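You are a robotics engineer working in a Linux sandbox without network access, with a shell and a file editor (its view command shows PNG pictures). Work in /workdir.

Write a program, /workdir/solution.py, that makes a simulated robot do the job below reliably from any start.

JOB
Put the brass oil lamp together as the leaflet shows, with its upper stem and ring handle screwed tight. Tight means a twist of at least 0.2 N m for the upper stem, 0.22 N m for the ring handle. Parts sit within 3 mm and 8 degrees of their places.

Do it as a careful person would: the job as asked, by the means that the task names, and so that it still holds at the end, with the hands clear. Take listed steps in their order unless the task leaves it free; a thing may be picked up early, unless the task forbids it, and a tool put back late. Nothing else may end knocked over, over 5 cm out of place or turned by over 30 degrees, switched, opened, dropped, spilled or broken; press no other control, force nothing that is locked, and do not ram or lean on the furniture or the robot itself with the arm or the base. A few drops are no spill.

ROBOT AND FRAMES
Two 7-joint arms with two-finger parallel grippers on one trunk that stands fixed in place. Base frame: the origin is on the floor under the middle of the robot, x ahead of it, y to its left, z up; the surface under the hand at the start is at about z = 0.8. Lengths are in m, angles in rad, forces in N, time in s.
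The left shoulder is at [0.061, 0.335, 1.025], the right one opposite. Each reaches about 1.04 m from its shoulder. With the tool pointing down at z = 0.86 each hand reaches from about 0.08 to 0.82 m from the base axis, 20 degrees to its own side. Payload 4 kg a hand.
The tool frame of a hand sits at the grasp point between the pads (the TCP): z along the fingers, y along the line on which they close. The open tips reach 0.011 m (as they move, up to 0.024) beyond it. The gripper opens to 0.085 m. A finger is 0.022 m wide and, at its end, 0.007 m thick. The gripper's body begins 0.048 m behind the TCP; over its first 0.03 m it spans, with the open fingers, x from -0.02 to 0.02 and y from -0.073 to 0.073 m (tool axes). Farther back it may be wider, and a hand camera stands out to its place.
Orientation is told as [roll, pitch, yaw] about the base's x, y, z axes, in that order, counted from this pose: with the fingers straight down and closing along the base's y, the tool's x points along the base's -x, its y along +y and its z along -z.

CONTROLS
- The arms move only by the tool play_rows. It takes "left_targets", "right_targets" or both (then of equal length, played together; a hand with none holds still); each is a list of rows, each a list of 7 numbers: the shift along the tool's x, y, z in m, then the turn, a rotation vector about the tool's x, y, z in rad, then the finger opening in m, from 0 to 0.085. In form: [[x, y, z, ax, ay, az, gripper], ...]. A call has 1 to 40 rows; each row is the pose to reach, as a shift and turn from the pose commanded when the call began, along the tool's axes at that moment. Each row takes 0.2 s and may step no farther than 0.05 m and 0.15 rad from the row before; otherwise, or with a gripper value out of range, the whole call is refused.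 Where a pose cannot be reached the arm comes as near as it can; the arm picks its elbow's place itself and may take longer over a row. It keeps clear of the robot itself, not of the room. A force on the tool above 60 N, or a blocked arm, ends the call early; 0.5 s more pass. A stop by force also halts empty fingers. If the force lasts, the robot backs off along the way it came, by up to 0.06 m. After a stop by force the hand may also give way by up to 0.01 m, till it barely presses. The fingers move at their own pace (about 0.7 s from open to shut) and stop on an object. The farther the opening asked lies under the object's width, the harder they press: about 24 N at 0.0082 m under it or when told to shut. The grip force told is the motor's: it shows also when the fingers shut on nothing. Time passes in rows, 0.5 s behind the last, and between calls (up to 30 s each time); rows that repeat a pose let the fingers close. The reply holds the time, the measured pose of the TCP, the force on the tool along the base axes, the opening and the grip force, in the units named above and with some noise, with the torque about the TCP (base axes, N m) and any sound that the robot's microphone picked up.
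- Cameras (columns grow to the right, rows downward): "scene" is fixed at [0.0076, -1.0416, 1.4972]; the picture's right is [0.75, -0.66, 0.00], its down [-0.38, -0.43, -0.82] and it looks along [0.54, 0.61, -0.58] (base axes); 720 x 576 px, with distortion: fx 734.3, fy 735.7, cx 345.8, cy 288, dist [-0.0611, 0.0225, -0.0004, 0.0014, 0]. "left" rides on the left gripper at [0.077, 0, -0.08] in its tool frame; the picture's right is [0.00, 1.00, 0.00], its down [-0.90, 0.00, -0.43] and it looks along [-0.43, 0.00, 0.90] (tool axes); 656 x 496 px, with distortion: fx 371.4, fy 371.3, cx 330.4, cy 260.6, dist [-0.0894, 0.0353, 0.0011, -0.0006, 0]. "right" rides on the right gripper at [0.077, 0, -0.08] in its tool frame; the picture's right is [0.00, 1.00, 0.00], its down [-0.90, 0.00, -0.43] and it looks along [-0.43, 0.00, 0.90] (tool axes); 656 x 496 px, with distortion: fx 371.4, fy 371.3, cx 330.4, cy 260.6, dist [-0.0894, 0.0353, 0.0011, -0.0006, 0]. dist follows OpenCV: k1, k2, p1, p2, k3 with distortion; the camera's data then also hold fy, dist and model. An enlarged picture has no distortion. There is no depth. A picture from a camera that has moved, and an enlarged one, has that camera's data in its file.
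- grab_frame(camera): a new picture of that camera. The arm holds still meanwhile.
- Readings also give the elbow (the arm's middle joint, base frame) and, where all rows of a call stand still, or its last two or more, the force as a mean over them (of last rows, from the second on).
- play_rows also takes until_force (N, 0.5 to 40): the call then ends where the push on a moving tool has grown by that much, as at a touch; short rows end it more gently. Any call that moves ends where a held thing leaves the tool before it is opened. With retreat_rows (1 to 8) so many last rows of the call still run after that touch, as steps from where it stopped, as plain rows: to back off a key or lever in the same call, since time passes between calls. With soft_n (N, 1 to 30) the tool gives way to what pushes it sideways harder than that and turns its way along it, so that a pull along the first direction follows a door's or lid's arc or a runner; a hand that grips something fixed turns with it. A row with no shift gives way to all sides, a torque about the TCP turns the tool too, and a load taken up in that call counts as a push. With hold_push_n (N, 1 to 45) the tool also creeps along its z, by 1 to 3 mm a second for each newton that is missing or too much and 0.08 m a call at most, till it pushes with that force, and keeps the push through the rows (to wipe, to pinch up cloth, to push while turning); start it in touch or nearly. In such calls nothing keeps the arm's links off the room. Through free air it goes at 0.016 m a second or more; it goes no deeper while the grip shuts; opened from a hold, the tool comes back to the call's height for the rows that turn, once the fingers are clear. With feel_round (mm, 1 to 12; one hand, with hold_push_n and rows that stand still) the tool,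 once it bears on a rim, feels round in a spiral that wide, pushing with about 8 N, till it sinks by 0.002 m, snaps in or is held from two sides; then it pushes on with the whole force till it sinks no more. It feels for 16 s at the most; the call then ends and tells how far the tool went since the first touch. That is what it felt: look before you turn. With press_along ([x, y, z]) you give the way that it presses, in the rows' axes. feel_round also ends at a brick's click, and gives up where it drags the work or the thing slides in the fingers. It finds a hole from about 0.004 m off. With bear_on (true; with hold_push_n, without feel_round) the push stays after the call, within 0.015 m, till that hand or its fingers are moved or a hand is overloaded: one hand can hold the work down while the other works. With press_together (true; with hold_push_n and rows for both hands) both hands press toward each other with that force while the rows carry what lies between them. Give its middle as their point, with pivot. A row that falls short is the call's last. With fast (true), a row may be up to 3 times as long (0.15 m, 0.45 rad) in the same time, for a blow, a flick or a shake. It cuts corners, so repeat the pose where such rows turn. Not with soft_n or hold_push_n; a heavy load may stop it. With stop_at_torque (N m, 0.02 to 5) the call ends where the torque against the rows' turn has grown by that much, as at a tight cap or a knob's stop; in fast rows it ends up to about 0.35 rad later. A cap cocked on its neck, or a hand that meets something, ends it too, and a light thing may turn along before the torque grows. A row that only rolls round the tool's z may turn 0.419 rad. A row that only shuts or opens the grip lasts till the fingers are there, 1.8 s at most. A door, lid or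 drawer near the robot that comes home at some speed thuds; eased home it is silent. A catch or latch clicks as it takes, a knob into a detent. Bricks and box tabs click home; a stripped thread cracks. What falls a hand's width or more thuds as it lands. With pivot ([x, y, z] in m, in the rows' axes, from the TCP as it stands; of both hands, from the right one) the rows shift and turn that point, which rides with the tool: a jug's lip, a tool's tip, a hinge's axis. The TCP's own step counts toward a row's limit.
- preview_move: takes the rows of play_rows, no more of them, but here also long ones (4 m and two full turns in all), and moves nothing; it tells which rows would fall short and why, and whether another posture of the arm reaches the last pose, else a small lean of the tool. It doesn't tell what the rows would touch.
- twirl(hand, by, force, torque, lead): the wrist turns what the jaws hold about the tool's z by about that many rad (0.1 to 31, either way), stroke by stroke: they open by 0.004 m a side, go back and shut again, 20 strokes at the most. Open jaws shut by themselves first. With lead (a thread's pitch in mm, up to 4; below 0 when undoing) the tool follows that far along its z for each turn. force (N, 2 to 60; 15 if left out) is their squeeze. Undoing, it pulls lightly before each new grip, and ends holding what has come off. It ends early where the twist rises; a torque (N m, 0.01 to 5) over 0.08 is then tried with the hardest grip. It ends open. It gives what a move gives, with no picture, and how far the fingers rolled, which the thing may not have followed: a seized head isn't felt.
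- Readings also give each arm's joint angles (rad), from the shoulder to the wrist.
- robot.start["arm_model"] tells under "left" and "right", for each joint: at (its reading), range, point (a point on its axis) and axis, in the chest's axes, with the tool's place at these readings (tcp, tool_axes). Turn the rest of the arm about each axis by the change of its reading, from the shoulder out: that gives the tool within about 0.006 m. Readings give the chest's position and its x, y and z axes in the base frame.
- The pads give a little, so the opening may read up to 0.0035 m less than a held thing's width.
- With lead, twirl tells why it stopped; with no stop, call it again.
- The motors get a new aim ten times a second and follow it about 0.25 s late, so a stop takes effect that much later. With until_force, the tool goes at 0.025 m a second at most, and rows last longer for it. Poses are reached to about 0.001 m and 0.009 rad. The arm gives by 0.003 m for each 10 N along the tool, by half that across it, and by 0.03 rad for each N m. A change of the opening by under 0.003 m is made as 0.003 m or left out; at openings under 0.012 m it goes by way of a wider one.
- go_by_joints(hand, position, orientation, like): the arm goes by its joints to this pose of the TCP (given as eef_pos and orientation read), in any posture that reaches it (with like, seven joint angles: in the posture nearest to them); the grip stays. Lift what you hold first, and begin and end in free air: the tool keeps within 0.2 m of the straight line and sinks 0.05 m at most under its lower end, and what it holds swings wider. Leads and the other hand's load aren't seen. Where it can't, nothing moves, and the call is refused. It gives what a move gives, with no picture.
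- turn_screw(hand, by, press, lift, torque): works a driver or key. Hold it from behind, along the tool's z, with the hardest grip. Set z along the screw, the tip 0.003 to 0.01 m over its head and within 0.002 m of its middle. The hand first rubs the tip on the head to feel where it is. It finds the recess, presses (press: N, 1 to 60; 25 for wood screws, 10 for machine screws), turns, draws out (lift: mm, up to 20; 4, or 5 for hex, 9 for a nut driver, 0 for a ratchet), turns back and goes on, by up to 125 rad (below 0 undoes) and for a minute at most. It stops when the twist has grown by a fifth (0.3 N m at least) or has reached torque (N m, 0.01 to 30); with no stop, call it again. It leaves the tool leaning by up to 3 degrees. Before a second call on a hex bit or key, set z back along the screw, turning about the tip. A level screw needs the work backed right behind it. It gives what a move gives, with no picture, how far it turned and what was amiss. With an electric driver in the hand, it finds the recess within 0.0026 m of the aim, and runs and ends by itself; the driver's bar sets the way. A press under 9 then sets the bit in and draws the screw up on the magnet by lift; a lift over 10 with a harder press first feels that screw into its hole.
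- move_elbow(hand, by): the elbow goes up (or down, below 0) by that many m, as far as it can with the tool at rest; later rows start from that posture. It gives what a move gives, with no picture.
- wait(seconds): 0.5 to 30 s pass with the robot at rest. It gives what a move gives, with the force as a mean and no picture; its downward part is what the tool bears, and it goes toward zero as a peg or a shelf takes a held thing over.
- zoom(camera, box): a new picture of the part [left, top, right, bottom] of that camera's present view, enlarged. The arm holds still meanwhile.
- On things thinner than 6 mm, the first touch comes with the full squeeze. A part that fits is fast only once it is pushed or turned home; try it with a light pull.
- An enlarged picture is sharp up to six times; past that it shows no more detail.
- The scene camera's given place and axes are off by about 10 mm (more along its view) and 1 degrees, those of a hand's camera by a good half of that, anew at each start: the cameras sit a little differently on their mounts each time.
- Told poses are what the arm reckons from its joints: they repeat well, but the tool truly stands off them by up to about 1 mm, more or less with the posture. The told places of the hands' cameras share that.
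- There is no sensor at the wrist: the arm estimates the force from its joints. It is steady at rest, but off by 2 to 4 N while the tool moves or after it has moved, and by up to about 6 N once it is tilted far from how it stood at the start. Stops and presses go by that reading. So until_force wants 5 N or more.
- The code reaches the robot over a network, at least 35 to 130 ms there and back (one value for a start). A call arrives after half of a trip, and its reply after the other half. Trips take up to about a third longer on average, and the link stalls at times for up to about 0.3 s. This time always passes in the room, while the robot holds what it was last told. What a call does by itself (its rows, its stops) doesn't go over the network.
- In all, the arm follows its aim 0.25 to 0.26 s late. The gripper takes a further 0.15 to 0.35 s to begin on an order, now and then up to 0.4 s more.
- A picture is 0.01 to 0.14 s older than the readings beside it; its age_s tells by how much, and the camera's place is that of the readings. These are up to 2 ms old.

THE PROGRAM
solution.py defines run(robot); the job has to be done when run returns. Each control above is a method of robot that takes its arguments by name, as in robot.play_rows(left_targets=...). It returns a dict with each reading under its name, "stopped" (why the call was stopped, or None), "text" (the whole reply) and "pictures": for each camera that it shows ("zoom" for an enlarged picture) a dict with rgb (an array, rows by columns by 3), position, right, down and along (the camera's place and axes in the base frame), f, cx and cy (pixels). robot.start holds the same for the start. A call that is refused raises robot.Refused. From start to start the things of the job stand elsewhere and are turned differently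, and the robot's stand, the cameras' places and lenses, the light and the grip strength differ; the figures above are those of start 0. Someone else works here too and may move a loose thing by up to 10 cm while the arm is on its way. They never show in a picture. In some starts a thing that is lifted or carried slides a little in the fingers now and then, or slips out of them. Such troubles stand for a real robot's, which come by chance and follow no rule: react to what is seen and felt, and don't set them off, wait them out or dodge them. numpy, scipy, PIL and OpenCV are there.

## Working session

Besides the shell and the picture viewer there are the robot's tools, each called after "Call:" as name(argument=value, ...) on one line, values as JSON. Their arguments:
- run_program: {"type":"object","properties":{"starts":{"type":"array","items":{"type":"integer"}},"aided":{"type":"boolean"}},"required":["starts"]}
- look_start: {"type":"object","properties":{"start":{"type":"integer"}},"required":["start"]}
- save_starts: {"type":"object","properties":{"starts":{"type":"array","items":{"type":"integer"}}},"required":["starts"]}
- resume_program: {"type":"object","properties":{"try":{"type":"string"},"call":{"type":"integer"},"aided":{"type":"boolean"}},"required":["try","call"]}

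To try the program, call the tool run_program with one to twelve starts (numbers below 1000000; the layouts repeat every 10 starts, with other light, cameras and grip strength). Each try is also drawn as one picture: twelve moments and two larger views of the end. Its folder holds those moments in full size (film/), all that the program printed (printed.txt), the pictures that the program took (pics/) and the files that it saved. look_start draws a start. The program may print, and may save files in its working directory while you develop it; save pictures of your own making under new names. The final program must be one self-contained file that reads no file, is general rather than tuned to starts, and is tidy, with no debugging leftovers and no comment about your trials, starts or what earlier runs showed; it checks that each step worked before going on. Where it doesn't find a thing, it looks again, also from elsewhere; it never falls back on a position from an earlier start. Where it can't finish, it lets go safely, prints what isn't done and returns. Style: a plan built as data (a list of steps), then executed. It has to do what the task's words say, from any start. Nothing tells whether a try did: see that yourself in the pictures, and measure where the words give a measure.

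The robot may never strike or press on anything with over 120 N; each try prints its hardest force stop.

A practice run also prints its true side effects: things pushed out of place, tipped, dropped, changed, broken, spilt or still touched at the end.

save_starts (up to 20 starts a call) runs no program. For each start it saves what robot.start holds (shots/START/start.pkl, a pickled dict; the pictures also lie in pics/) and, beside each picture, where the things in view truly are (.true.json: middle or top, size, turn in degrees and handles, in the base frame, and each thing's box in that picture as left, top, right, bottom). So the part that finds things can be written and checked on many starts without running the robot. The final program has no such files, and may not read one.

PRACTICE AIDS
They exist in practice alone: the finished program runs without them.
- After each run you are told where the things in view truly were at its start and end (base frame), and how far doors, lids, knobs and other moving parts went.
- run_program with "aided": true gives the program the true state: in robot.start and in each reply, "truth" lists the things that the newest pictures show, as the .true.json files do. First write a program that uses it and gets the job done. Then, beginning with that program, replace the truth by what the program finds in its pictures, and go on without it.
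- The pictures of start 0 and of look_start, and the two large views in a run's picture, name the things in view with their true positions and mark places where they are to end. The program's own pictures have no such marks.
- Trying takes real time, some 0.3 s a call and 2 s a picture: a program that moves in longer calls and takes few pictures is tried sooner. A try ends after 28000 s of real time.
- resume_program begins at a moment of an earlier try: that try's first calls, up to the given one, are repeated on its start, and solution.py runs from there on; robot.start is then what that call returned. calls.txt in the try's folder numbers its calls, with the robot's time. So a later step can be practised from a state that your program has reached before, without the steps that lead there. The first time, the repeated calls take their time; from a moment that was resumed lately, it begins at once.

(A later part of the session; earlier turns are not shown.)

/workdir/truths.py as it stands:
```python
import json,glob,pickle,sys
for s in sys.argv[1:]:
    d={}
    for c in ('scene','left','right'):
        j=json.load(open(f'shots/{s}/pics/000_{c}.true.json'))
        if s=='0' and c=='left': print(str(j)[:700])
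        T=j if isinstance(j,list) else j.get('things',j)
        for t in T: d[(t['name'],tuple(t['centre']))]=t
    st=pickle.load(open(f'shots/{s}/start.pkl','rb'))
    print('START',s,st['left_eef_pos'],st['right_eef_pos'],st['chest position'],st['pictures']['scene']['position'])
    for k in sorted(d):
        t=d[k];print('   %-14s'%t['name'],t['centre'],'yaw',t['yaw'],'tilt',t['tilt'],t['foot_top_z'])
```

```bash
cd /workdir && cat src/k_grasp.py src/l_moves.py src/n_handle.py src/o_place.py src/p_steps.py tmp/e3.py
```

```text
# ---------------------------------------------------------------- choosing how to take a part and put it down

BACK_OFF = np.array([8, 18, 30, 45]) * MM


@functools.cache
def grasps(kind):
    """Ways to hold a sort of part: tool poses in its frame, the widths held and how poor each is."""
    rows = []
    for width, closing, low, high in np.array(kind.grips) * MM:
        tip, spots = fingertip(width), np.outer(np.linspace(low, high, 5), UP)
        for pitch, across, depth in itertools.product(np.arange(-120, 181, 10) * DEG, (-6, 0, 6), (4, 8, 13)):
            G = pose(rot(UP * (closing / MM - 90) * DEG) @ TOOL_DOWN @ rot(pitch * EY), spots[2])
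            G = G @ pose(p=(across * MM, 0, depth * MM - tip))
            x, _, z = apply(inv(G), spots).T
            touch = ramp(np.minimum(11 * MM - np.abs(x), tip - z), 0, 4.5 * MM).mean()
            if touch > 0.45:
                rows.append((G, width, 2 * (1 - touch) + 0.01 * abs(across) + 0.25 * min(abs(pitch - 44 * DEG), 1.5)))
    G, widths, costs = map(np.array, zip(*rows))
    fits = np.zeros(len(G), bool)
    for width in np.unique(widths):
        fits[widths == width] = hand_room(G[widths == width], width + 4 * MM, kind.shape.cloud(2.5 * MM), 2 * MM) > 1.5 * MM
    return G[fits], widths[fits], costs[fits]


def look_alikes(kind):
    """The turns of a sort of part that make no difference to a grip."""
    count = kind.turns if kind.turns in (2, 4) else 24
    turns = spin(np.arange(count) * 2 * np.pi / count)
    return np.r_[turns, turns @ upside_down(kind)] if kind.flips else turns


def upside_down(kind):
    return pose(np.diag([1.0, -1.0, -1.0]), UP * kind.height)


@dataclass
class Stance:
    """How the hand stands at a part: it comes or goes open by way of back, and laden by way of above."""
    cost: float
    tool: np.ndarray
    part: np.ndarray
    opening: float
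    back: np.ndarray
    above: np.ndarray
    q_back: np.ndarray
    q_above: np.ndarray


class Stances:
    """All the ways in which one arm can hold a part at any of some poses, with a straight rise from there."""

    def __init__(self, bench, arm, thing, poses, rise, holds, widths, extra=0.0):
        self.bench, self.arm, self.kind = bench, arm, thing.kind
        self.poses, self.rise, self.widths = poses, rise, widths
        self.tools = poses @ holds[:, None]
        self.rough = np.full(self.tools.shape[:2], np.inf)
        for n, tools in enumerate(self.tools):
            clear = bench.above_ground(tools, hand_corners(widths[n] + 4 * MM))
            some = clear > 1.5 * MM
            if some.any():
                self.rough[n, some] = self.reaches(tools[some])[1].min(1) + 0.8 * ramp(clear[some], 5 * MM, 1.5 * MM) ** 2
        self.rough += extra
        self.bound = self.rough.min(1)
        centre = apply(poses[0], thing.kind.shape.middle)
        points = np.concatenate([bench.cloud([thing]), Space.of_arm(arm.other, arm.other.rest)])
        away = np.linalg.norm(points - centre, axis=1) - np.linalg.norm(poses[:, :3, 3] - poses[0, :3, 3], axis=1).max()
        self.points = np.r_[points[away < 0.08], thin_out(points[(away >= 0.08) & (away < 0.45)], 8 * MM)]
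        self.tree = cKDTree(self.points)

    def reaches(self, tools):
        q, low = self.arm.chain.postures(tools)
        high = self.arm.chain.postures(shifted(tools, UP * self.rise))[1]
        return q, (low + high) / 2 + 0.08 * effort(q, self.arm.q)

    def best(self, n):
        """The best stance with the n-th hold, or None."""
        options = np.argsort(self.rough[n])[:np.isfinite(self.rough[n]).sum()]
        room = hand_room(self.tools[n, options], self.widths[n] + 6 * MM, self.points, 10 * MM)
        costs = np.where(room > 1.5 * MM, self.rough[n, options] + self.cramped(room), np.inf)
        best = None
        for k in np.argsort(costs)[:4]:
            if costs[k] < (best.cost if best else np.inf):
                stance = self.checked(n, options[k])
                best = stance if stance and (not best or stance.cost < best.cost) else best
        return best

    @staticmethod
    def cramped(room):
        return ramp(room, 10 * MM, 1.5 * MM) ** 2

    def checked(self, n, k):
        tool, width, chain = self.tools[n, k], self.widths[n], self.arm.chain
        above = shifted(tool, np.outer(np.linspace(0, self.rise, 2 + int(self.rise / 0.015)), UP))
        laden = hand_room(above, width, self.points, 10 * MM).min()
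        own = apply(self.poses[k], self.kind.shape.cloud(3 * MM))
        ways = []
        for spare, way in itertools.product((18 * MM, 11 * MM, 6 * MM), (-tool[:3, 2], UP)):
            opening, back = min(width + spare, WIDE_OPEN), shifted(tool, np.outer(np.r_[0, BACK_OFF], way))
            room = min(hand_room(back, opening, self.points, 10 * MM).min(), hand_room(back[1:], opening, own, 3 * MM).min() * 4,
                       self.bench.above_ground(back, hand_corners(opening)).min() * 3, laden)
            ways.append((self.cramped(room) + 0.7 * ramp(spare, 18 * MM, 6 * MM) ** 2 + 0.1 * (way is UP), room, opening, back))
            if room >= min(laden, 9 * MM):
                break
        ways = [way for way in ways if way[1] > 1.5 * MM]
        (q,), (costs,) = self.reaches(tool[None])
        for start in q[np.argsort(costs)[:min(3, np.isfinite(costs).sum())]] if ways else ():
            cost, _, opening, back = min(ways, key=lambda way: way[0])
            rising = chain.follow(start, above[[0, len(above) // 2, -1]])
            leaving = None if rising is None else chain.follow(rising[0], back[-1:])
            if leaving is not None and np.isfinite(chain.strain(np.r_[rising, leaving])).all():
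                if self.tree.query(chain.spine(np.r_[rising, leaving]), distance_upper_bound=0.08)[0].min() > 0.07:
                    return Stance(self.rough[n, k] + cost, tool, self.poses[k], opening, back[-1], above[-1], leaving[-1], rising[-1])
        return None


@dataclass
class Goal:
    """Poses at which a part may end, how far above them it sets out, and what each costs."""
    poses: np.ndarray
    rise: float
    extra: np.ndarray | float = 0.0
    lean: float = np.pi


@dataclass
class Transfer:
    cost: float
    arm: Arm
    width: float
    pick: Stance
    place: Stance


def plan_transfer(bench, arm, thing, goal, beat=np.inf):
    """The best way for one arm to take a thing to a goal, or None."""
    holds, widths, costs = grasps(thing.kind)
    some = angle_between(holds[:, :3, 2], -UP) <= goal.lean
    holds, widths, costs = holds[some], widths[some], costs[some]
    lever = np.cross(thing.T[2, :3], thing.kind.shape.cloud(3 * MM).mean(0) - holds[:, :3, 3])
    costs = costs + np.linalg.norm(lever, axis=1) / 0.05 * (abs(thing.T[2, 2]) < 0.8)
    picks = Stances(bench, arm, thing, thing.T @ look_alikes(thing.kind), 0.035, holds, widths)
    some = np.nonzero(np.isfinite(picks.bound))[0]
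    if not len(some):
        return None
    places = Stances(bench, arm, thing, goal.poses, goal.rise, holds[some], widths[some], goal.extra)
    bound, best = (costs + picks.bound)[some] + places.bound, None
    for m in np.argsort(bound):
        if bound[m] >= beat:
            break
        n = some[m]
        place = places.best(m)
        pick = place and bound[m] - places.bound[m] + place.cost < beat and picks.best(n)
        if pick and costs[n] + pick.cost + place.cost < beat:
            best = Transfer(costs[n] + pick.cost + place.cost, arm, widths[n], pick, place)
            beat = best.cost - 0.1
    return best


# ---------------------------------------------------------------- getting about and choosing where to look from

OUTLOOKS = tool_pose((0, 0, 0), *np.reshape(np.meshgrid(np.arange(16) * np.pi / 8,
                                                       np.array([-50, -30, -10, 15, 35, 55, 75]) * DEG), (2, -1)))
CLEAR_OF_FINGERS = unit((0, -0.2, 1))


def travel(bench, arm, q):
    """Takes an arm round everything to a posture."""
    route = Space(bench, arm).route(arm.q, q)
    if route is None:
        raise Trouble("there is no free way for the arm")
    for node in route[1:]:
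        go_evenly(arm, node)


def make_way(bench, arm):
    if effort(arm.q, arm.rest) > 0.25:
        travel(bench, arm, arm.rest)


def posture_for(arm, tool):
    """An easy posture near the present one that reaches a pose, or None."""
    (q,), (costs,) = arm.chain.postures(tool[None])
    best = np.argmin(costs + 0.15 * effort(q, arm.q))
    path = arm.chain.follow(q[best], [tool]) if np.isfinite(costs[best]) else None
    return None if path is None else path[-1]


def vantages(bench, arm, centre, radius, distances, worth, without=(), haste=0.35):
    """Free postures in which an arm's camera sees the ball about centre, the best first.

    worth gives a cost for each direction from there to the camera.
    """
    cameras = OUTLOOKS @ CAMERA
    towards, points = -cameras[:, :3, :3] @ CLEAR_OF_FINGERS, bench.cloud([*without, arm.load], 6 * MM) - centre
    along = points @ towards.T
    in_the_way = (along > radius) & (along < max(distances)) & ((points ** 2).sum(1)[:, None] - along ** 2 < (0.8 * radius) ** 2)
    cost = worth(towards) + 3 * np.minimum(in_the_way.sum(0) * (3 * MM / radius) ** 2, 1)
    tools = np.concatenate([shifted(OUTLOOKS, centre + distance * towards - cameras[:, :3, 3]) for distance in distances])
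    q, strain = arm.chain.postures(tools)
    total = strain + haste * effort(q, arm.q) + np.concatenate([cost + 0.3 * n for n in range(len(distances))])[:, None]
    space = Space(bench, arm)
    for k in np.argsort(total.min(1))[:min(40, np.isfinite(total.min(1)).sum())]:
        path = arm.chain.follow(q[k, total[k].argmin()], tools[k:k + 1])
        if path is not None and space.room(path)[0] > Space.MARGIN:
            yield path[0]


def look_from(bench, arm, postures):
    """Goes to the first of these postures to which there is a free way; tells whether there was one."""
    space = Space(bench, arm)
    for q in itertools.islice(postures, 5):
        route = space.route(arm.q, q)
        if route:
            for node in route[1:]:
                go_evenly(arm, node)
            return True
    return False


def choose_rest(bench, arm, spot):
    """Has an arm wait from now on at its own side, where its camera watches the lamp at this spot."""
    wanted = unit((-0.3, SIDE[arm.hand], 0.55))
    places = vantages(bench, arm, spot + 0.18 * UP, 0.03, (0.38, 0.42), lambda towards: 4 * angle_between(towards, wanted),
                      [bench.foot], haste=0.0)
    arm.rest = next(places, arm.rest)


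# ---------------------------------------------------------------- taking and putting down

IN_HAND = (2.5 * MM, 0.4 * MM, 2.5 * MM, 0.015, 0.1, 0.015)
STANDING = (2 * MM, 2 * MM, 1 * MM, 0.003, 0.003, 0.05)


def creep(arm, goal, pace, force):
    """Goes straight to a pose by so much a row; tells whether a touch stopped it."""
    return bool(arm.line(goal, pace, until_force=force))


def pick(bench, transfer, thing, views):
    arm, stance = transfer.arm, transfer.pick
    make_way(bench, arm.other)
    arm.fingers(stance.opening)
    travel(bench, arm, stance.q_back)
    arm.line(stance.back)
    guess = Guess(thing.kind.shape, thing.T, (3 * MM, 3 * MM, 1 * MM, 0.02, 0.02, 0.05))
    fit([guess], [close_up(arm, thing), *views], bench.bodies([thing]), (3, 2, 1.2, 0.7), [0.0] + [1 * MM] * len(views))
    change = guess.T @ inv(thing.T)
    note("pick", thing.kind.name, arm.hand, (guess.borne / guess.shown).round(2), (apply(change, thing.middle) - thing.middle) / MM,
         rotvec(change[:3, :3]) / DEG)
    thing.T, tool = guess.T, change @ stance.tool
    arm.line(change @ stance.back)
    if creep(arm, tool, 5 * MM, 12):
        raise Trouble(f"the fingers met something on the way to the {thing.kind.name}")
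    arm.settle(tool)
    arm.fingers(0)
    note("gripped", arm.gap / MM, transfer.width / MM, (arm.T - tool)[:3, 3] / MM)
    if not -4.5 * MM < arm.gap - transfer.width < 2.5 * MM:
        raise Trouble(f"the fingers missed the {thing.kind.name}")
    arm.load, arm.hold = thing, inv(stance.tool) @ stance.part
    arm.line(shifted(arm.T, (stance.above - stance.tool)[:3, 3]), 0.008)


def let_go(arm, stance):
    """Opens the fingers and draws the hand away as it was planned."""
    arm.load = None
    arm.fingers(stance.opening)
    arm.line(shifted(arm.T, (stance.back - stance.tool)[:3, 3]), 0.012)


def set_down(bench, arm, stance):
    """Lowers the held thing till the table bears it, and lets go."""
    tool = stance.part @ inv(arm.hold)
    arm.line(shifted(tool, 5 * MM * UP), 0.008)
    touched = creep(arm, shifted(tool, -4 * MM * UP), 1 * MM, 6)
    note("set down", touched, (arm.T - tool)[:3, 3] / MM)
    let_go(arm, stance)


def showing_pose(bench, arm, tool, mouth):
    """The nearest free pose beside this one at which the held thing does not hide mouth from the hand's camera."""
    own = np.r_[apply(arm.hold, arm.load.kind.shape.cloud(3 * MM)), finger_shape(round(arm.gap / MM)).cloud(3 * MM)]
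    ways = spin(np.arange(12) * np.pi / 6)[:, :3, 0]
    tools = shifted(tool, np.concatenate([[np.zeros(3)], *(ways * r for r in np.arange(0.01, 0.09, 0.006))]))
    space = Space(bench, arm)
    for T in tools:
        local = apply(inv(T), mouth) - CAMERA[:3, 3]
        if angle_between(own - CAMERA[:3, 3], local).min() * np.linalg.norm(local) > 11 * MM:
            path = arm.chain.follow(arm.q, [T])
            if path is not None and space.room(path)[0] > 5 * MM:
                return T
    return tool


def sight(bench, arm, host, mouth):
    """Measures with both cameras how the held thing sits in the fingers and where the lamp stands."""
    thing = arm.load
    points = np.r_[apply(thing.T, thing.kind.shape.vertices), mouth + 0.012 * np.r_[np.eye(3), -np.eye(3)]]
    centre = (points.min(0) + points.max(0)) / 2
    radius = np.linalg.norm(points - centre, axis=1).max()
    views = [keep(eye.zoom(centre, radius), "sight", kind=thing.kind.name, T=thing.T, tool=arm.T, host=host.kind.name, H=host.T,
                  others=[(t.kind.name, t.T) for t in bench.things if t not in (thing, host)]) for eye in (arm, arm.other)]
    held, lamp = Guess(*thing.body, IN_HAND, arm.T), Guess(*host.body, STANDING)
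    fit([held, lamp], views, [*bench.bodies([thing, host]), *fingers_in(views[0])], (4, 2.5, 1.5, 0.8, 0.5), (0.0, 1.5 * MM))
    D = inv(arm.T) @ held.T @ inv(thing.T) @ arm.T
    note("sight", thing.kind.name, (held.borne / held.shown).round(2), D[:3, 3] / MM, rotvec(D[:3, :3]) / DEG,
         "lamp", (lamp.borne / lamp.shown).round(2), (lamp.T - host.T)[:3, 3] / MM, heading(lamp.T @ inv(host.T)) / DEG)
    arm.hold, thing.T = inv(arm.T) @ held.T, held.T
    bench.move_lamp(host, lamp.T)


# ---------------------------------------------------------------- room on the table

RING_TOP = 0.285


def lamp_spot(bench, arms):
    """A place for the foot on the bare table, near enough for a hand to come straight down on the lamp's top."""
    y, back = (g.ravel() for g in np.meshgrid(np.arange(-0.16, 0.161, 0.005), np.arange(0.075, 0.26, 0.005)))
    spots = np.c_[np.polyval(bench.edge, y) + back, y, np.full(len(y), bench.table)]
    cost = np.min([arm.chain.postures(tool_pose(spots + RING_TOP * UP, 0, 0))[1].min(1) for arm in arms.values()], 0)
    cost += 0.6 * ramp(back, 0.11, 0.075) + 2 * np.abs(y - bench.foot.T[1, 3])
    cost[bench.ground(spots, FOOT.shape.high[0] + 5 * MM) > bench.table] = np.inf
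    if len(bench.clutter):
        cost += 5 * ramp(cKDTree(bench.clutter[:, :2]).query(spots[:, :2])[0], 0.2, 0.08) ** 2
    for thing in bench.things:
        if thing is not bench.foot:
            away = reach_of(thing, spots)
            cost += 0.6 * (away < FOOT_ROOM) + 0.15 * ramp(away, FOOT_ROOM + 0.03, FOOT_ROOM)
    if np.isinf(cost.min()):
        raise Trouble("the table has no free place for the foot within reach")
    return spots[cost.argmin()]


FOOT_ROOM = 0.075


def reach_of(thing, spots):
    """How near a thing comes to each of these spots, seen from above."""
    return cKDTree(apply(thing.T, thing.kind.shape.cloud(3 * MM))[:, :2]).query(spots[..., :2])[0]


def free_spots(bench, thing, count=2):
    """Level places with room round them where a thing can be put for a while, the best first."""
    radius = thing.kind.shape.radius
    spots = np.dstack([field_points(0.015), np.zeros(field_points(0.015).shape[:2])]).reshape(-1, 3)
    spots[:, 2] = bench.ground(spots, radius + 5 * MM)
    points = np.concatenate([bench.clutter] + [apply(T, shape.cloud(6 * MM)) for shape, T in bench.bodies([thing])[len(bench.mats):]])
    room = np.minimum(cKDTree(points[:, :2]).query(spots[:, :2])[0], np.linalg.norm((spots - bench.spot)[:, :2], axis=1) - 0.09) - radius
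    inside = spots[:, 0] - np.polyval(bench.edge, spots[:, 1]) - radius
    cost = 3 * ramp(room, 0.07, 0.01) ** 2 + ramp(inside, 0.08, 0.02) + 3 * np.abs(spots[:, 0] - 0.58) + np.linalg.norm(spots - thing.middle, axis=1)
    cost += 0.3 * (spots[:, 2] == bench.table)
    cost[(room < 0.01) | (inside < 0.02) | (np.abs(spots[:, 1]) > 0.4) | (spots[:, 2] != bench.ground(spots, -radius - 5 * MM))] = np.inf
    found = []
    while len(found) < count and np.isfinite(cost.min()):
        found.append(spots[cost.argmin()])
        cost[np.linalg.norm(spots - found[-1], axis=1) < 0.1] = np.inf
    return found


def resting_poses(bench, kind, spot):
    """The poses in which a sort of part can rest at a spot, the upright ones first."""
    poses = []
    for R in resting(kind):
        T = grounded(bench, kind, R, spot)
        poses.append(pose(p=spot) @ spin(np.arange(24) * np.pi / 12) @ pose(p=-spot) @ T)
    return np.concatenate(poses)


# ---------------------------------------------------------------- the steps

def best_transfer(bench, arms, thing, goal):
    best = None
    for arm in sorted(arms.values(), key=lambda arm: -SIDE[arm.hand] * thing.middle[1]):
        best = plan_transfer(bench, arm, thing, goal, best.cost - 0.3 if best else np.inf) or best
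    return best


def look_at(bench, arms, thing):
    arm = arms["left" if thing.middle[1] > bench.spot[1] else "right"]
    views = inspect(bench, arm, thing)
    identify(bench, thing, views)
    return views


def describe(transfer):
    def one(st):
        z = st.tool[:3, 2]
        return 'tilt %.0f az %.0f camz %.2f open %.0f c %.2f' % (np.degrees(np.arccos(-z[2])), np.degrees(np.arctan2(z[1], z[0])), st.tool[2, 0], st.opening * 1000, st.cost)
    return transfer and '%s %.2f w%.0f | %s | %s' % (transfer.arm.hand, transfer.cost, transfer.width * 1000, one(transfer.pick), one(transfer.place))


def fetch(bench, arms, thing, goal):
    """Takes a thing and brings it above its goal."""
    views = look_at(bench, arms, thing)
    transfer = best_transfer(bench, arms, thing, goal)
    note("plan", thing.kind.name, describe(transfer))
    if not transfer:
        raise Trouble(f"there is no way to take the {thing.kind.name}")
    pick(bench, transfer, thing, views)
    travel(bench, transfer.arm, transfer.place.q_above)
    transfer.arm.line(transfer.place.above)
    return transfer


def set_aside(bench, arms, thing):
    poses = resting_poses(bench, thing.kind, free_spots(bench, thing)[0])
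    transfer = fetch(bench, arms, thing, Goal(poses, 0.03, 0.5 * (poses[:, 2, 2] < 0.99)))
    set_down(bench, transfer.arm, transfer.place)


def stand_foot(bench, arms):
    foot = bench.foot
    bench.spot = lamp_spot(bench, arms)
    note("spot", bench.spot / MM, foot.T[:3, 3] / MM, bench.edge)
    for arm in arms.values():
        choose_rest(bench, arm, bench.spot)
    for thing in bench.things:
        if thing is not foot and reach_of(thing, bench.spot) < FOOT_ROOM:
            set_aside(bench, arms, thing)
    transfer = fetch(bench, arms, foot, Goal(shifted(spin(np.arange(24) * np.pi / 12), bench.spot), 0.035))
    set_down(bench, transfer.arm, transfer.place)
    foot.mounted = True


def mount(bench, arms, kind, host_kind, seat, depth):
    thing = next(thing for thing in bench.things if thing.kind is kind and not thing.mounted)
    host = next(thing for thing in bench.things if thing.kind is host_kind)
    seat = np.array(seat) * MM
    depth *= MM
    yaws = look_alikes(kind)[:24] if kind is not FONT else spin(np.arange(24) * np.pi / 12)
    if kind is BAR:
        font = next(thing for thing in bench.things if thing.kind is FONT)
        yaws = spin(heading(font.T) - heading(host.T) + np.arange(4) * np.pi / 2)
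    if kind in (COLLAR, RING):
        yaws = spin(np.arange(24) * np.pi / 12)
    transfer = fetch(bench, arms, thing, Goal(host.T @ pose(p=seat) @ yaws, depth + 12 * MM))
    arm, local = transfer.arm, inv(host.T) @ transfer.place.part
    sight(bench, arm, host, apply(host.T, seat + depth * UP))
    arm.line(showing_pose(bench, arm, arm.T, apply(host.T, seat + depth * UP)))
    sight(bench, arm, host, apply(host.T, seat + depth * UP))
    part = host.T @ local
    part[:3, :3] = swing(part[:3, 2], UP) @ part[:3, :3]
    tool = part @ inv(arm.hold)
    over = shifted(tool, (depth + 4 * MM) * UP)
    arm.line(shifted(over, 8 * MM * UP), 0.01)
    arm.line(over, 2 * MM)
    arm.settle(over, 0.4 * MM)
    entry = min(depth, 8 * MM)
    blocked = creep(arm, shifted(tool, (depth - entry) * UP), 1 * MM, 6)
    note("entry", blocked, (arm.T - tool)[:3, 3] / MM - (0, 0, depth / MM))
    keep(arm.other.zoom(thing.middle, 0.04), "watch")
    if blocked and (arm.T - tool)[2, 3] > depth - 3 * MM:
        arm.still(2, hold_push_n=10, feel_round=4, press_along=(-arm.T[2, :3]).tolist())
        note("felt", (arm.T - tool)[:3, 3] / MM - (0, 0, depth / MM))
        tool = shifted(tool, (arm.T - tool)[:3, 3] * (1, 1, 0))
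    if (arm.T - tool)[2, 3] > 8 * MM:
        blocked = creep(arm, shifted(tool, 5 * MM * UP), 3 * MM, 10)
        note("slide", blocked, (arm.T - tool)[:3, 3] / MM)
    blocked = creep(arm, shifted(tool, -5 * MM * UP), 1 * MM, 7)
    note("seat", blocked, (arm.T - tool)[:3, 3] / MM)
    keep(arm.other.zoom(thing.middle, 0.04), "watch")
    thing.mounted = True
    if kind in (STEM, RING):
        return transfer
    let_go(arm, transfer.place)
    thing.T = part
    for eye in (arm, arm.other):
        keep(eye.zoom(thing.middle, kind.shape.radius + 0.015), "placed", kind=kind.name, T=thing.T, others=[(t.kind.name, t.T) for t in bench.things if t is not thing])
def run(robot):
    robot = Recorder(robot)
    readings = dict(robot.start)
    arms = {h: Arm(robot, h, readings) for h in HANDS}
    readings.pop("pictures")
    arms["left"].other, arms["right"].other = arms["right"], arms["left"]
    bench = Bench()
    survey(bench, arms)
    note([(t.kind.name, t.middle / MM, np.degrees(np.arccos(t.T[2, 2]))) for t in bench.things])
    checkpoint("survey", (bench, arms))
    stand_foot(bench, arms)
    checkpoint("foot", (bench, arms))
    for kind, host, seat, depth in ((BALUSTER, FOOT, (0, 0, 28), 144), (PAN, FOOT, (0, 0, 66), 106), (BEAD, FOOT, (0, 0, 82), 90), (FONT, FOOT, (0, 0, 100), 72),
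                                    (WICK, FONT, (58, 0, 30), 10), (WICK, FONT, (-58, 0, 30), 10), (WICK, FONT, (0, 58, 30), 10), (WICK, FONT, (0, -58, 30), 10), (LID, FOOT, (0, 0, 140), 32)):
        mount(bench, arms, kind, host, seat, depth)
        checkpoint(kind.name.split()[-1], (bench, arms))
```

```bash
cd /workdir && python3 truths.py 0 1 2 3 4 5 6 7 8 9 | head -200; cat tmp/fake.py
```

```text
{'time_s': 0.0, 'things': [{'name': 'lamp foot', 'centre': [0.65, -0.06, 0.886], 'size': [0.13, 0.13, 0.172], 'yaw': -90.0, 'tilt': 0, 'foot_top_z': [0.8, 0.972], 'box': [104, 314, 215, 393]}, {'name': 'baluster', 'centre': [0.509, 0.169, 0.833], 'size': [0.033, 0.033, 0.038], 'yaw': -5.0, 'tilt': 0, 'foot_top_z': [0.814, 0.852], 'box': [340, 244, 373, 287]}, {'name': 'drip pan', 'centre': [0.675, 0.24, 0.822], 'size': [0.11, 0.11, 0.016], 'yaw': -90.0, 'tilt': 0, 'foot_top_z': [0.814, 0.83], 'box': [366, 352, 460, 422]}, {'name': 'brass bead', 'centre': [0.478, 0.046, 0.814], 'size': [0.028, 0.026, 0.018], 'yaw': -65.0, 'tilt': 56, 'foot_top_z': [0.795, 0.832], 'box': [212, 213, 241, 241]},
START 0 [0.4349, 0.1496, 1.0737] [0.4559, -0.2961, 1.0758] [0.0001, -0.0001, 1.0249] [ 0.0076 -1.0416  1.4972]
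   baluster       [0.509, 0.169, 0.833] yaw -5.0 tilt 0 [0.814, 0.852]
   brass bead     [0.478, 0.046, 0.814] yaw -65.0 tilt 56 [0.795, 0.832]
   drip pan       [0.675, 0.24, 0.822] yaw -90.0 tilt 0 [0.814, 0.83]
   fluted collar  [0.646, -0.362, 0.82] yaw 92.0 tilt 0 [0.814, 0.826]
   font lid       [0.535, -0.095, 0.81] yaw -62.0 tilt 0 [0.8, 0.82]
   lamp foot      [0.65, -0.06, 0.886] yaw -90.0 tilt 0 [0.8, 0.972]
   lamp shade     [0.7, -0.295, 0.85] yaw 0.0 tilt 0 [0.814, 0.887]
   lamp shade     [0.7, -0.22, 0.85] yaw 0.0 tilt 0 [0.814, 0.887]
   oil font       [0.66, 0.11, 0.834] yaw -45.0 tilt 0 [0.814, 0.854]
   ring handle    [0.565, -0.351, 0.822] yaw -12.0 tilt 101 [0.805, 0.839]
   shade bar      [0.53, -0.261, 0.822] yaw 30.0 tilt 0 [0.814, 0.83]
   upper stem     [0.708, -0.39, 0.826] yaw 56.0 tilt 92 [0.806, 0.846]
   wick holder    [0.52, 0.22, 0.822] yaw -90.0 tilt 0 [0.804, 0.84]
   wick holder    [0.52, 0.27, 0.822] yaw -90.0 tilt 0 [0.804, 0.84]
   wick holder    [0.57, 0.22, 0.822] yaw -90.0 tilt 0 [0.804, 0.84]
   wick holder    [0.57, 0.27, 0.822] yaw -90.0 tilt 0 [0.804, 0.84]
START 1 [0.4148, 0.1981, 1.0734] [0.4193, -0.1892, 1.1109] [-0.0002, 0.0, 1.0246] [ 1.1521 -1.0023  1.4907]
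   baluster       [0.585, 0.2, 0.833] yaw -90.0 tilt 0 [0.814, 0.852]
   brass bead     [0.562, 0.123, 0.823] yaw -165.0 tilt 0 [0.814, 0.832]
   drip pan       [0.68, 0.355, 0.821] yaw -96.0 tilt 19 [0.794, 0.847]
   fluted collar  [0.659, -0.338, 0.82] yaw -157.0 tilt 0 [0.814, 0.826]
   font lid       [0.605, -0.135, 0.824] yaw 150.0 tilt 0 [0.814, 0.834]
   lamp foot      [0.7, -0.01, 0.886] yaw -90.0 tilt 0 [0.8, 0.972]
   lamp shade     [0.748, -0.256, 0.85] yaw -3.0 tilt 0 [0.814, 0.887]
   lamp shade     [0.752, -0.181, 0.85] yaw -3.0 tilt 0 [0.814, 0.887]
   oil font       [0.71, 0.16, 0.834] yaw -45.0 tilt 0 [0.814, 0.854]
   ring handle    [0.711, -0.265, 0.822] yaw -39.0 tilt 101 [0.805, 0.839]
   shade bar      [0.666, -0.207, 0.822] yaw -93.0 tilt 0 [0.814, 0.83]
   upper stem     [0.567, -0.24, 0.826] yaw 90.0 tilt 92 [0.807, 0.845]
   wick holder    [0.556, 0.382, 0.808] yaw 177.0 tilt 90 [0.796, 0.819]
   wick holder    [0.57, 0.27, 0.822] yaw -90.0 tilt 0 [0.804, 0.84]
   wick holder    [0.57, 0.32, 0.822] yaw -90.0 tilt 0 [0.804, 0.84]
   wick holder    [0.62, 0.27, 0.822] yaw -90.0 tilt 0 [0.804, 0.84]
START 2 [0.421, 0.1832, 1.1349] [0.4032, -0.221, 1.1439] [0.0001, -0.0, 1.0247] [-0.3753 -0.9547  2.3046]
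   baluster       [0.546, 0.218, 0.833] yaw -37.0 tilt 0 [0.814, 0.852]
   brass bead     [0.541, 0.101, 0.823] yaw -112.0 tilt 0 [0.814, 0.832]
   drip pan       [0.724, 0.28, 0.822] yaw -91.0 tilt 0 [0.814, 0.83]
   fluted collar  [0.705, -0.304, 0.82] yaw -6.0 tilt 0 [0.814, 0.826]
   font lid       [0.643, -0.223, 0.824] yaw 75.0 tilt 0 [0.814, 0.834]
   lamp foot      [0.712, -0.027, 0.886] yaw -88.0 tilt 0 [0.8, 0.972]
   lamp shade     [0.75, -0.245, 0.85] yaw 0.0 tilt 0 [0.814, 0.887]
   lamp shade     [0.75, -0.17, 0.85] yaw 0.0 tilt 0 [0.814, 0.887]
   oil font       [0.708, 0.15, 0.834] yaw -46.0 tilt 0 [0.814, 0.854]
   ring handle    [0.692, -0.16, 0.822] yaw -4.0 tilt 101 [0.805, 0.839]
   shade bar      [0.605, -0.043, 0.808] yaw 65.0 tilt 0 [0.8, 0.816]
   upper stem     [0.836, -0.203, 0.812] yaw -169.0 tilt 92 [0.792, 0.832]
   wick holder    [0.547, 0.374, 0.808] yaw -177.0 tilt 90 [0.798, 0.818]
   wick holder    [0.569, 0.261, 0.822] yaw -91.0 tilt 0 [0.804, 0.84]
   wick holder    [0.619, 0.261, 0.822] yaw -91.0 tilt 0 [0.804, 0.84]
   wick holder    [0.619, 0.311, 0.822] yaw -91.0 tilt 0 [0.804, 0.84]
START 3 [0.435, 0.1478, 1.1049] [0.4492, -0.3047, 1.0583] [0.0, -0.0002, 1.0248] [-0.0863 -1.0055  1.3766]
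   baluster       [0.516, 0.234, 0.833] yaw -18.0 tilt 0 [0.814, 0.852]
   brass bead     [0.535, 0.135, 0.823] yaw -90.0 tilt 0 [0.814, 0.832]
   drip pan       [0.669, 0.339, 0.822] yaw 178.0 tilt 0 [0.814, 0.83]
   fluted collar  [0.621, -0.394, 0.806] yaw 36.0 tilt 180 [0.8, 0.812]
   font lid       [0.525, -0.146, 0.824] yaw -67.0 tilt 0 [0.814, 0.834]
   lamp foot      [0.674, -0.021, 0.886] yaw -91.0 tilt 0 [0.8, 0.972]
   lamp shade     [0.7, -0.245, 0.85] yaw 0.0 tilt 0 [0.814, 0.887]
   lamp shade     [0.7, -0.17, 0.85] yaw 0.0 tilt 0 [0.814, 0.887]
   oil font       [0.666, 0.174, 0.834] yaw 91.0 tilt 0 [0.814, 0.854]
   ring handle    [0.559, -0.344, 0.821] yaw 13.0 tilt 103 [0.803, 0.84]
   shade bar      [0.615, -0.2, 0.822] yaw -90.0 tilt 0 [0.814, 0.83]
   upper stem     [0.736, -0.348, 0.828] yaw -33.0 tilt 65 [0.8, 0.856]
   wick holder    [0.482, 0.176, 0.818] yaw 76.0 tilt 0 [0.8, 0.836]
   wick holder    [0.52, 0.32, 0.822] yaw -90.0 tilt 0 [0.804, 0.84]
   wick holder    [0.539, 0.081, 0.818] yaw -64.0 tilt 0 [0.8, 0.836]
   wick holder    [0.55, 0.359, 0.818] yaw 25.0 tilt 0 [0.8, 0.836]
START 4 [0.4317, 0.1587, 1.0759] [0.4682, -0.2762, 1.0565] [-0.0, -0.0, 1.0248] [ 0.1056 -1.121   1.3459]
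   baluster       [0.544, 0.227, 0.833] yaw -55.0 tilt 0 [0.814, 0.852]
   brass bead     [0.554, 0.136, 0.823] yaw -3.0 tilt 0 [0.814, 0.832]
   drip pan       [0.725, 0.24, 0.822] yaw -90.0 tilt 0 [0.814, 0.83]
   fluted collar  [0.578, -0.378, 0.82] yaw -52.0 tilt 0 [0.814, 0.826]
   font lid       [0.585, -0.205, 0.824] yaw -90.0 tilt 0 [0.814, 0.834]
   lamp foot      [0.699, -0.064, 0.886] yaw -92.0 tilt 0 [0.8, 0.972]
   lamp shade     [0.75, -0.295, 0.85] yaw 0.0 tilt 0 [0.814, 0.887]
   lamp shade     [0.75, -0.22, 0.85] yaw 0.0 tilt 0 [0.814, 0.887]
   oil font       [0.71, 0.11, 0.834] yaw -45.0 tilt 0 [0.814, 0.854]
   ring handle    [0.639, -0.388, 0.822] yaw -136.0 tilt 101 [0.805, 0.839]
   shade bar      [0.659, -0.288, 0.822] yaw -178.0 tilt 0 [0.814, 0.83]
   upper stem     [0.785, -0.186, 0.826] yaw -169.0 tilt 92 [0.808, 0.844]
   wick holder    [0.564, 0.31, 0.818] yaw -158.0 tilt 0 [0.8, 0.836]
   wick holder    [0.57, 0.27, 0.822] yaw -90.0 tilt 0 [0.804, 0.84]
   wick holder    [0.62, 0.22, 0.822] yaw -90.0 tilt 0 [0.804, 0.84]
   wick holder    [0.62, 0.27, 0.822] yaw -90.0 tilt 0 [0.804, 0.84]
START 5 [0.4708, 0.2712, 1.0914] [0.4371, -0.1417, 1.0806] [-0.0002, 0.0, 1.0247] [ 0.0149 -0.8964  1.4861]
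   baluster       [0.497, 0.307, 0.833] yaw -112.0 tilt 0 [0.814, 0.852]
   brass bead     [0.493, 0.247, 0.823] yaw 118.0 tilt 0 [0.814, 0.832]
   drip pan       [0.675, 0.39, 0.822] yaw -90.0 tilt 0 [0.814, 0.83]
   fluted collar  [0.562, -0.04, 0.82] yaw -2.0 tilt 0 [0.814, 0.826]
   font lid       [0.652, -0.049, 0.824] yaw -100.0 tilt 0 [0.814, 0.834]
   lamp foot      [0.645, 0.08, 0.886] yaw -89.0 tilt 0 [0.8, 0.972]
   lamp shade     [0.7, -0.145, 0.85] yaw 0.0 tilt 0 [0.814, 0.887]
   lamp shade     [0.7, -0.07, 0.85] yaw 0.0 tilt 0 [0.814, 0.887]
   oil font       [0.66, 0.26, 0.834] yaw -45.0 tilt 0 [0.814, 0.854]
   ring handle    [0.545, -0.21, 0.842] yaw -90.0 tilt 0 [0.814, 0.869]
   shade bar      [0.6, -0.169, 0.822] yaw 81.0 tilt 0 [0.814, 0.83]
   upper stem     [0.501, -0.211, 0.826] yaw -66.0 tilt 93 [0.807, 0.844]
   wick holder    [0.503, 0.46, 0.818] yaw -167.0 tilt 0 [0.8, 0.836]
   wick holder    [0.52, 0.37, 0.822] yaw -90.0 tilt 0 [0.804, 0.84]
   wick holder    [0.52, 0.42, 0.822] yaw -90.0 tilt 0 [0.804, 0.84]
   wick holder    [0.57, 0.37, 0.822] yaw -90.0 tilt 0 [0.804, 0.84]
START 6 [0.4898, 0.2358, 1.0558] [0.4088, -0.2102, 1.0956] [0.0002, -0.0, 1.0249] [-0.0065 -0.7576  2.0861]
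   baluster       [0.585, 0.25, 0.833] yaw -90.0 tilt 0 [0.814, 0.852]
   brass bead     [0.558, 0.171, 0.823] yaw -17.0 tilt 0 [0.814, 0.832]
   drip pan       [0.725, 0.34, 0.822] yaw -90.0 tilt 0 [0.814, 0.83]
   fluted collar  [0.615, -0.123, 0.82] yaw -20.0 tilt 0 [0.814, 0.826]
   font lid       [0.585, -0.041, 0.818] yaw 131.0 tilt 18 [0.796, 0.84]
   lamp foot      [0.7, 0.04, 0.886] yaw -90.0 tilt 0 [0.8, 0.972]
   lamp shade     [0.75, -0.195, 0.85] yaw 0.0 tilt 0 [0.814, 0.887]
   lamp shade     [0.75, -0.12, 0.85] yaw 0.0 tilt 0 [0.814, 0.887]
   oil font       [0.71, 0.21, 0.834] yaw -45.0 tilt 0 [0.814, 0.854]
   ring handle    [0.694, -0.277, 0.822] yaw -94.0 tilt 101 [0.805, 0.839]
   shade bar      [0.703, -0.145, 0.822] yaw 102.0 tilt 0 [0.814, 0.83]
   upper stem     [0.774, -0.291, 0.826] yaw 78.0 tilt 92 [0.807, 0.845]
   wick holder    [0.531, 0.264, 0.818] yaw 39.0 tilt 0 [0.8, 0.836]
   wick holder    [0.532, 0.325, 0.818] yaw -82.0 tilt 0 [0.8, 0.836]
   wick holder    [0.566, 0.43, 0.808] yaw -1.0 tilt 90 [0.798, 0.818]
   wick holder    [0.62, 0.32, 0.822] yaw -90.0 tilt 0 [0.804, 0.84]
START 7 [0.431, 0.1614, 1.1236] [0.422, -0.1827, 1.1488] [-0.0001, -0.0001, 1.0248] [ 0.1414 -1.0109  1.5392]
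   baluster       [0.566, 0.268, 0.833] yaw -139.0 tilt 0 [0.814, 0.852]
   brass bead     [0.542, 0.172, 0.823] yaw -68.0 tilt 0 [0.814, 0.832]
   drip pan       [0.728, 0.341, 0.822] yaw -26.0 tilt 0 [0.814, 0.83]
   fluted collar  [0.724, -0.123, 0.82] yaw 168.0 tilt 0 [0.814, 0.826]
   font lid       [0.688, -0.202, 0.824] yaw -107.0 tilt 0 [0.814, 0.834]
   lamp foot      [0.65, -0.017, 0.886] yaw -88.0 tilt 0 [0.8, 0.972]
   lamp shade     [0.756, -0.169, 0.85] yaw 0.0 tilt 0 [0.814, 0.887]
   lamp shade     [0.757, -0.244, 0.85] yaw 0.0 tilt 0 [0.814, 0.887]
   oil font       [0.71, 0.16, 0.834] yaw -45.0 tilt 0 [0.814, 0.854]
   ring handle    [0.603, -0.367, 0.817] yaw 57.0 tilt 115 [0.786, 0.847]
   shade bar      [0.678, -0.295, 0.822] yaw -172.0 tilt 0 [0.814, 0.83]
   upper stem     [0.786, -0.379, 0.812] yaw -79.0 tilt 92 [0.794, 0.83]
   wick holder    [0.532, 0.354, 0.818] yaw 102.0 tilt 0 [0.8, 0.836]
   wick holder    [0.57, 0.32, 0.822] yaw -90.0 tilt 0 [0.804, 0.84]
   wick holder    [0.58, 0.082, 0.818] yaw -76.0 tilt 0 [0.8, 0.836]
   wick holder    [0.62, 0.32, 0.822] yaw -90.0 tilt 0 [0.804, 0.84]
START 8 [0.4043, 0.2203, 1.1436] [0.4357, -0.1456, 1.0857] [-0.0, 0.0001, 1.0249] [-0.566   0.8361  2.0374]
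   baluster       [0.584, 0.309, 0.833] yaw 70.0 tilt 0 [0.814, 0.852]
   brass bead     [0.532, 0.236, 0.823] yaw -162.0 tilt 0 [0.814, 0.832]
   drip pan       [0.717, 0.381, 0.822] yaw -94.0 tilt 0 [0.814, 0.83]
   fluted collar  [0.604, -0.269, 0.811] yaw 127.0 tilt 57 [0.793, 0.83]
   font lid       [0.609, -0.136, 0.824] yaw 97.0 tilt 0 [0.814, 0.834]
   lamp foot      [0.69, 0.073, 0.886] yaw -91.0 tilt 0 [0.8, 0.972]
   lamp shade     [0.75, -0.145, 0.85] yaw 0.0 tilt 0 [0.814, 0.887]
   lamp shade     [0.75, -0.07, 0.85] yaw 0.0 tilt 0 [0.814, 0.887]
   oil font       [0.698, 0.228, 0.834] yaw -3.0 tilt 0 [0.814, 0.854]
   ring handle    [0.665, -0.228, 0.822] yaw -77.0 tilt 101 [0.805, 0.839]
   shade bar      [0.58, -0.029, 0.822] yaw 84.0 tilt 0 [0.814, 0.83]
   upper stem     [0.784, -0.226, 0.828] yaw -33.0 tilt 65 [0.8, 0.856]
   wick holder    [0.561, 0.371, 0.822] yaw -94.0 tilt 0 [0.804, 0.84]
   wick holder    [0.565, 0.421, 0.822] yaw -94.0 tilt 0 [0.804, 0.84]
   wick holder    [0.611, 0.368, 0.822] yaw -94.0 tilt 0 [0.804, 0.84]
   wick holder    [0.615, 0.418, 0.822] yaw -94.0 tilt 0 [0.804, 0.84]
START 9 [0.412, 0.2047, 1.146] [0.4301, -0.1627, 1.1208] [0.0, 0.0, 1.0247] [ 1.0766 -0.6604  1.7754]
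   baluster       [0.509, 0.254, 0.833] yaw 113.0 tilt 0 [0.814, 0.852]
   brass bead     [0.524, 0.19, 0.823] yaw 115.0 tilt 0 [0.814, 0.832]
   drip pan       [0.675, 0.34, 0.822] yaw -90.0 tilt 0 [0.814, 0.83]
   fluted collar  [0.588, -0.322, 0.81] yaw 85.0 tilt 30 [0.797, 0.823]
   font lid       [0.53, -0.075, 0.824] yaw 36.0 tilt 0 [0.814, 0.834]
   lamp foot      [0.686, 0.033, 0.886] yaw -84.0 tilt 0 [0.8, 0.972]
   lamp shade     [0.7, -0.195, 0.85] yaw 0.0 tilt 0 [0.814, 0.887]
   lamp shade     [0.7, -0.12, 0.85] yaw 0.0 tilt 0 [0.814, 0.887]
   oil font       [0.66, 0.21, 0.834] yaw -45.0 tilt 0 [0.814, 0.854]
   ring handle    [0.646, -0.248, 0.822] yaw 175.0 tilt 101 [0.805, 0.839]
   shade bar      [0.655, -0.146, 0.822] yaw -94.0 tilt 0 [0.814, 0.83]
   upper stem     [0.776, -0.191, 0.812] yaw -7.0 tilt 92 [0.793, 0.831]
   wick holder    [0.482, 0.348, 0.818] yaw -110.0 tilt 0 [0.8, 0.836]
   wick holder    [0.52, 0.32, 0.822] yaw -90.0 tilt 0 [0.804, 0.84]
   wick holder    [0.57, 0.32, 0.822] yaw -90.0 tilt 0 [0.804, 0.84]
   wick holder    [0.57, 0.37, 0.822] yaw -90.0 tilt 0 [0.804, 0.84]
"""kinematic stand-in for the robot: moves are exact, pictures blank"""
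from dev import *
class FakeRobot:
    class Refused(Exception): pass
    def __init__(self,arms):
        self.arms=arms;self.n=0;self.pics=0;self.trace=[]
        for a in arms.values(): a.robot=self
    def put(self,a,q,gap=None):
        T=a.chain.forward(q[None])[0][0];h=a.hand;self.n+=1;self.trace.append((h,q))
        r={h+'_joint angles':q,h+'_eef_pos':T[:3,3],h+'_orientation':Rotation.from_matrix(T[:3,:3]@TOOL_DOWN).as_euler('xyz'),'stopped':None,'text':''}
        if gap is not None: r[h+'_finger_gap']=gap
        return r
    def play_rows(self,**k):
        h='left' if 'left_targets' in k else 'right';a=self.arms[h];R=np.array(k[h+'_targets'])
        T=a.chain.forward(a.q[None])[0][0]@pose(rot(R[:,3:6]),R[:,:3]);p=a.chain.follow(a.q,T)
        if p is None: print('FAKE falls short');p=[a.q]
        return self.put(a,p[-1],R[-1,6])
    def go_by_joints(self,hand,position,orientation,like): return self.put(self.arms[hand],np.array(like))
    def zoom(self,camera,box):
        a=self.arms[camera];C=a.told@CAMERA;self.pics+=1
        return {'pictures':{'zoom':dict(f=1000,cx=328,cy=248,rgb=np.zeros((496,656,3),np.uint8),right=C[:3,0],down=C[:3,1],along=C[:3,2],position=C[:3,3])}}
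```

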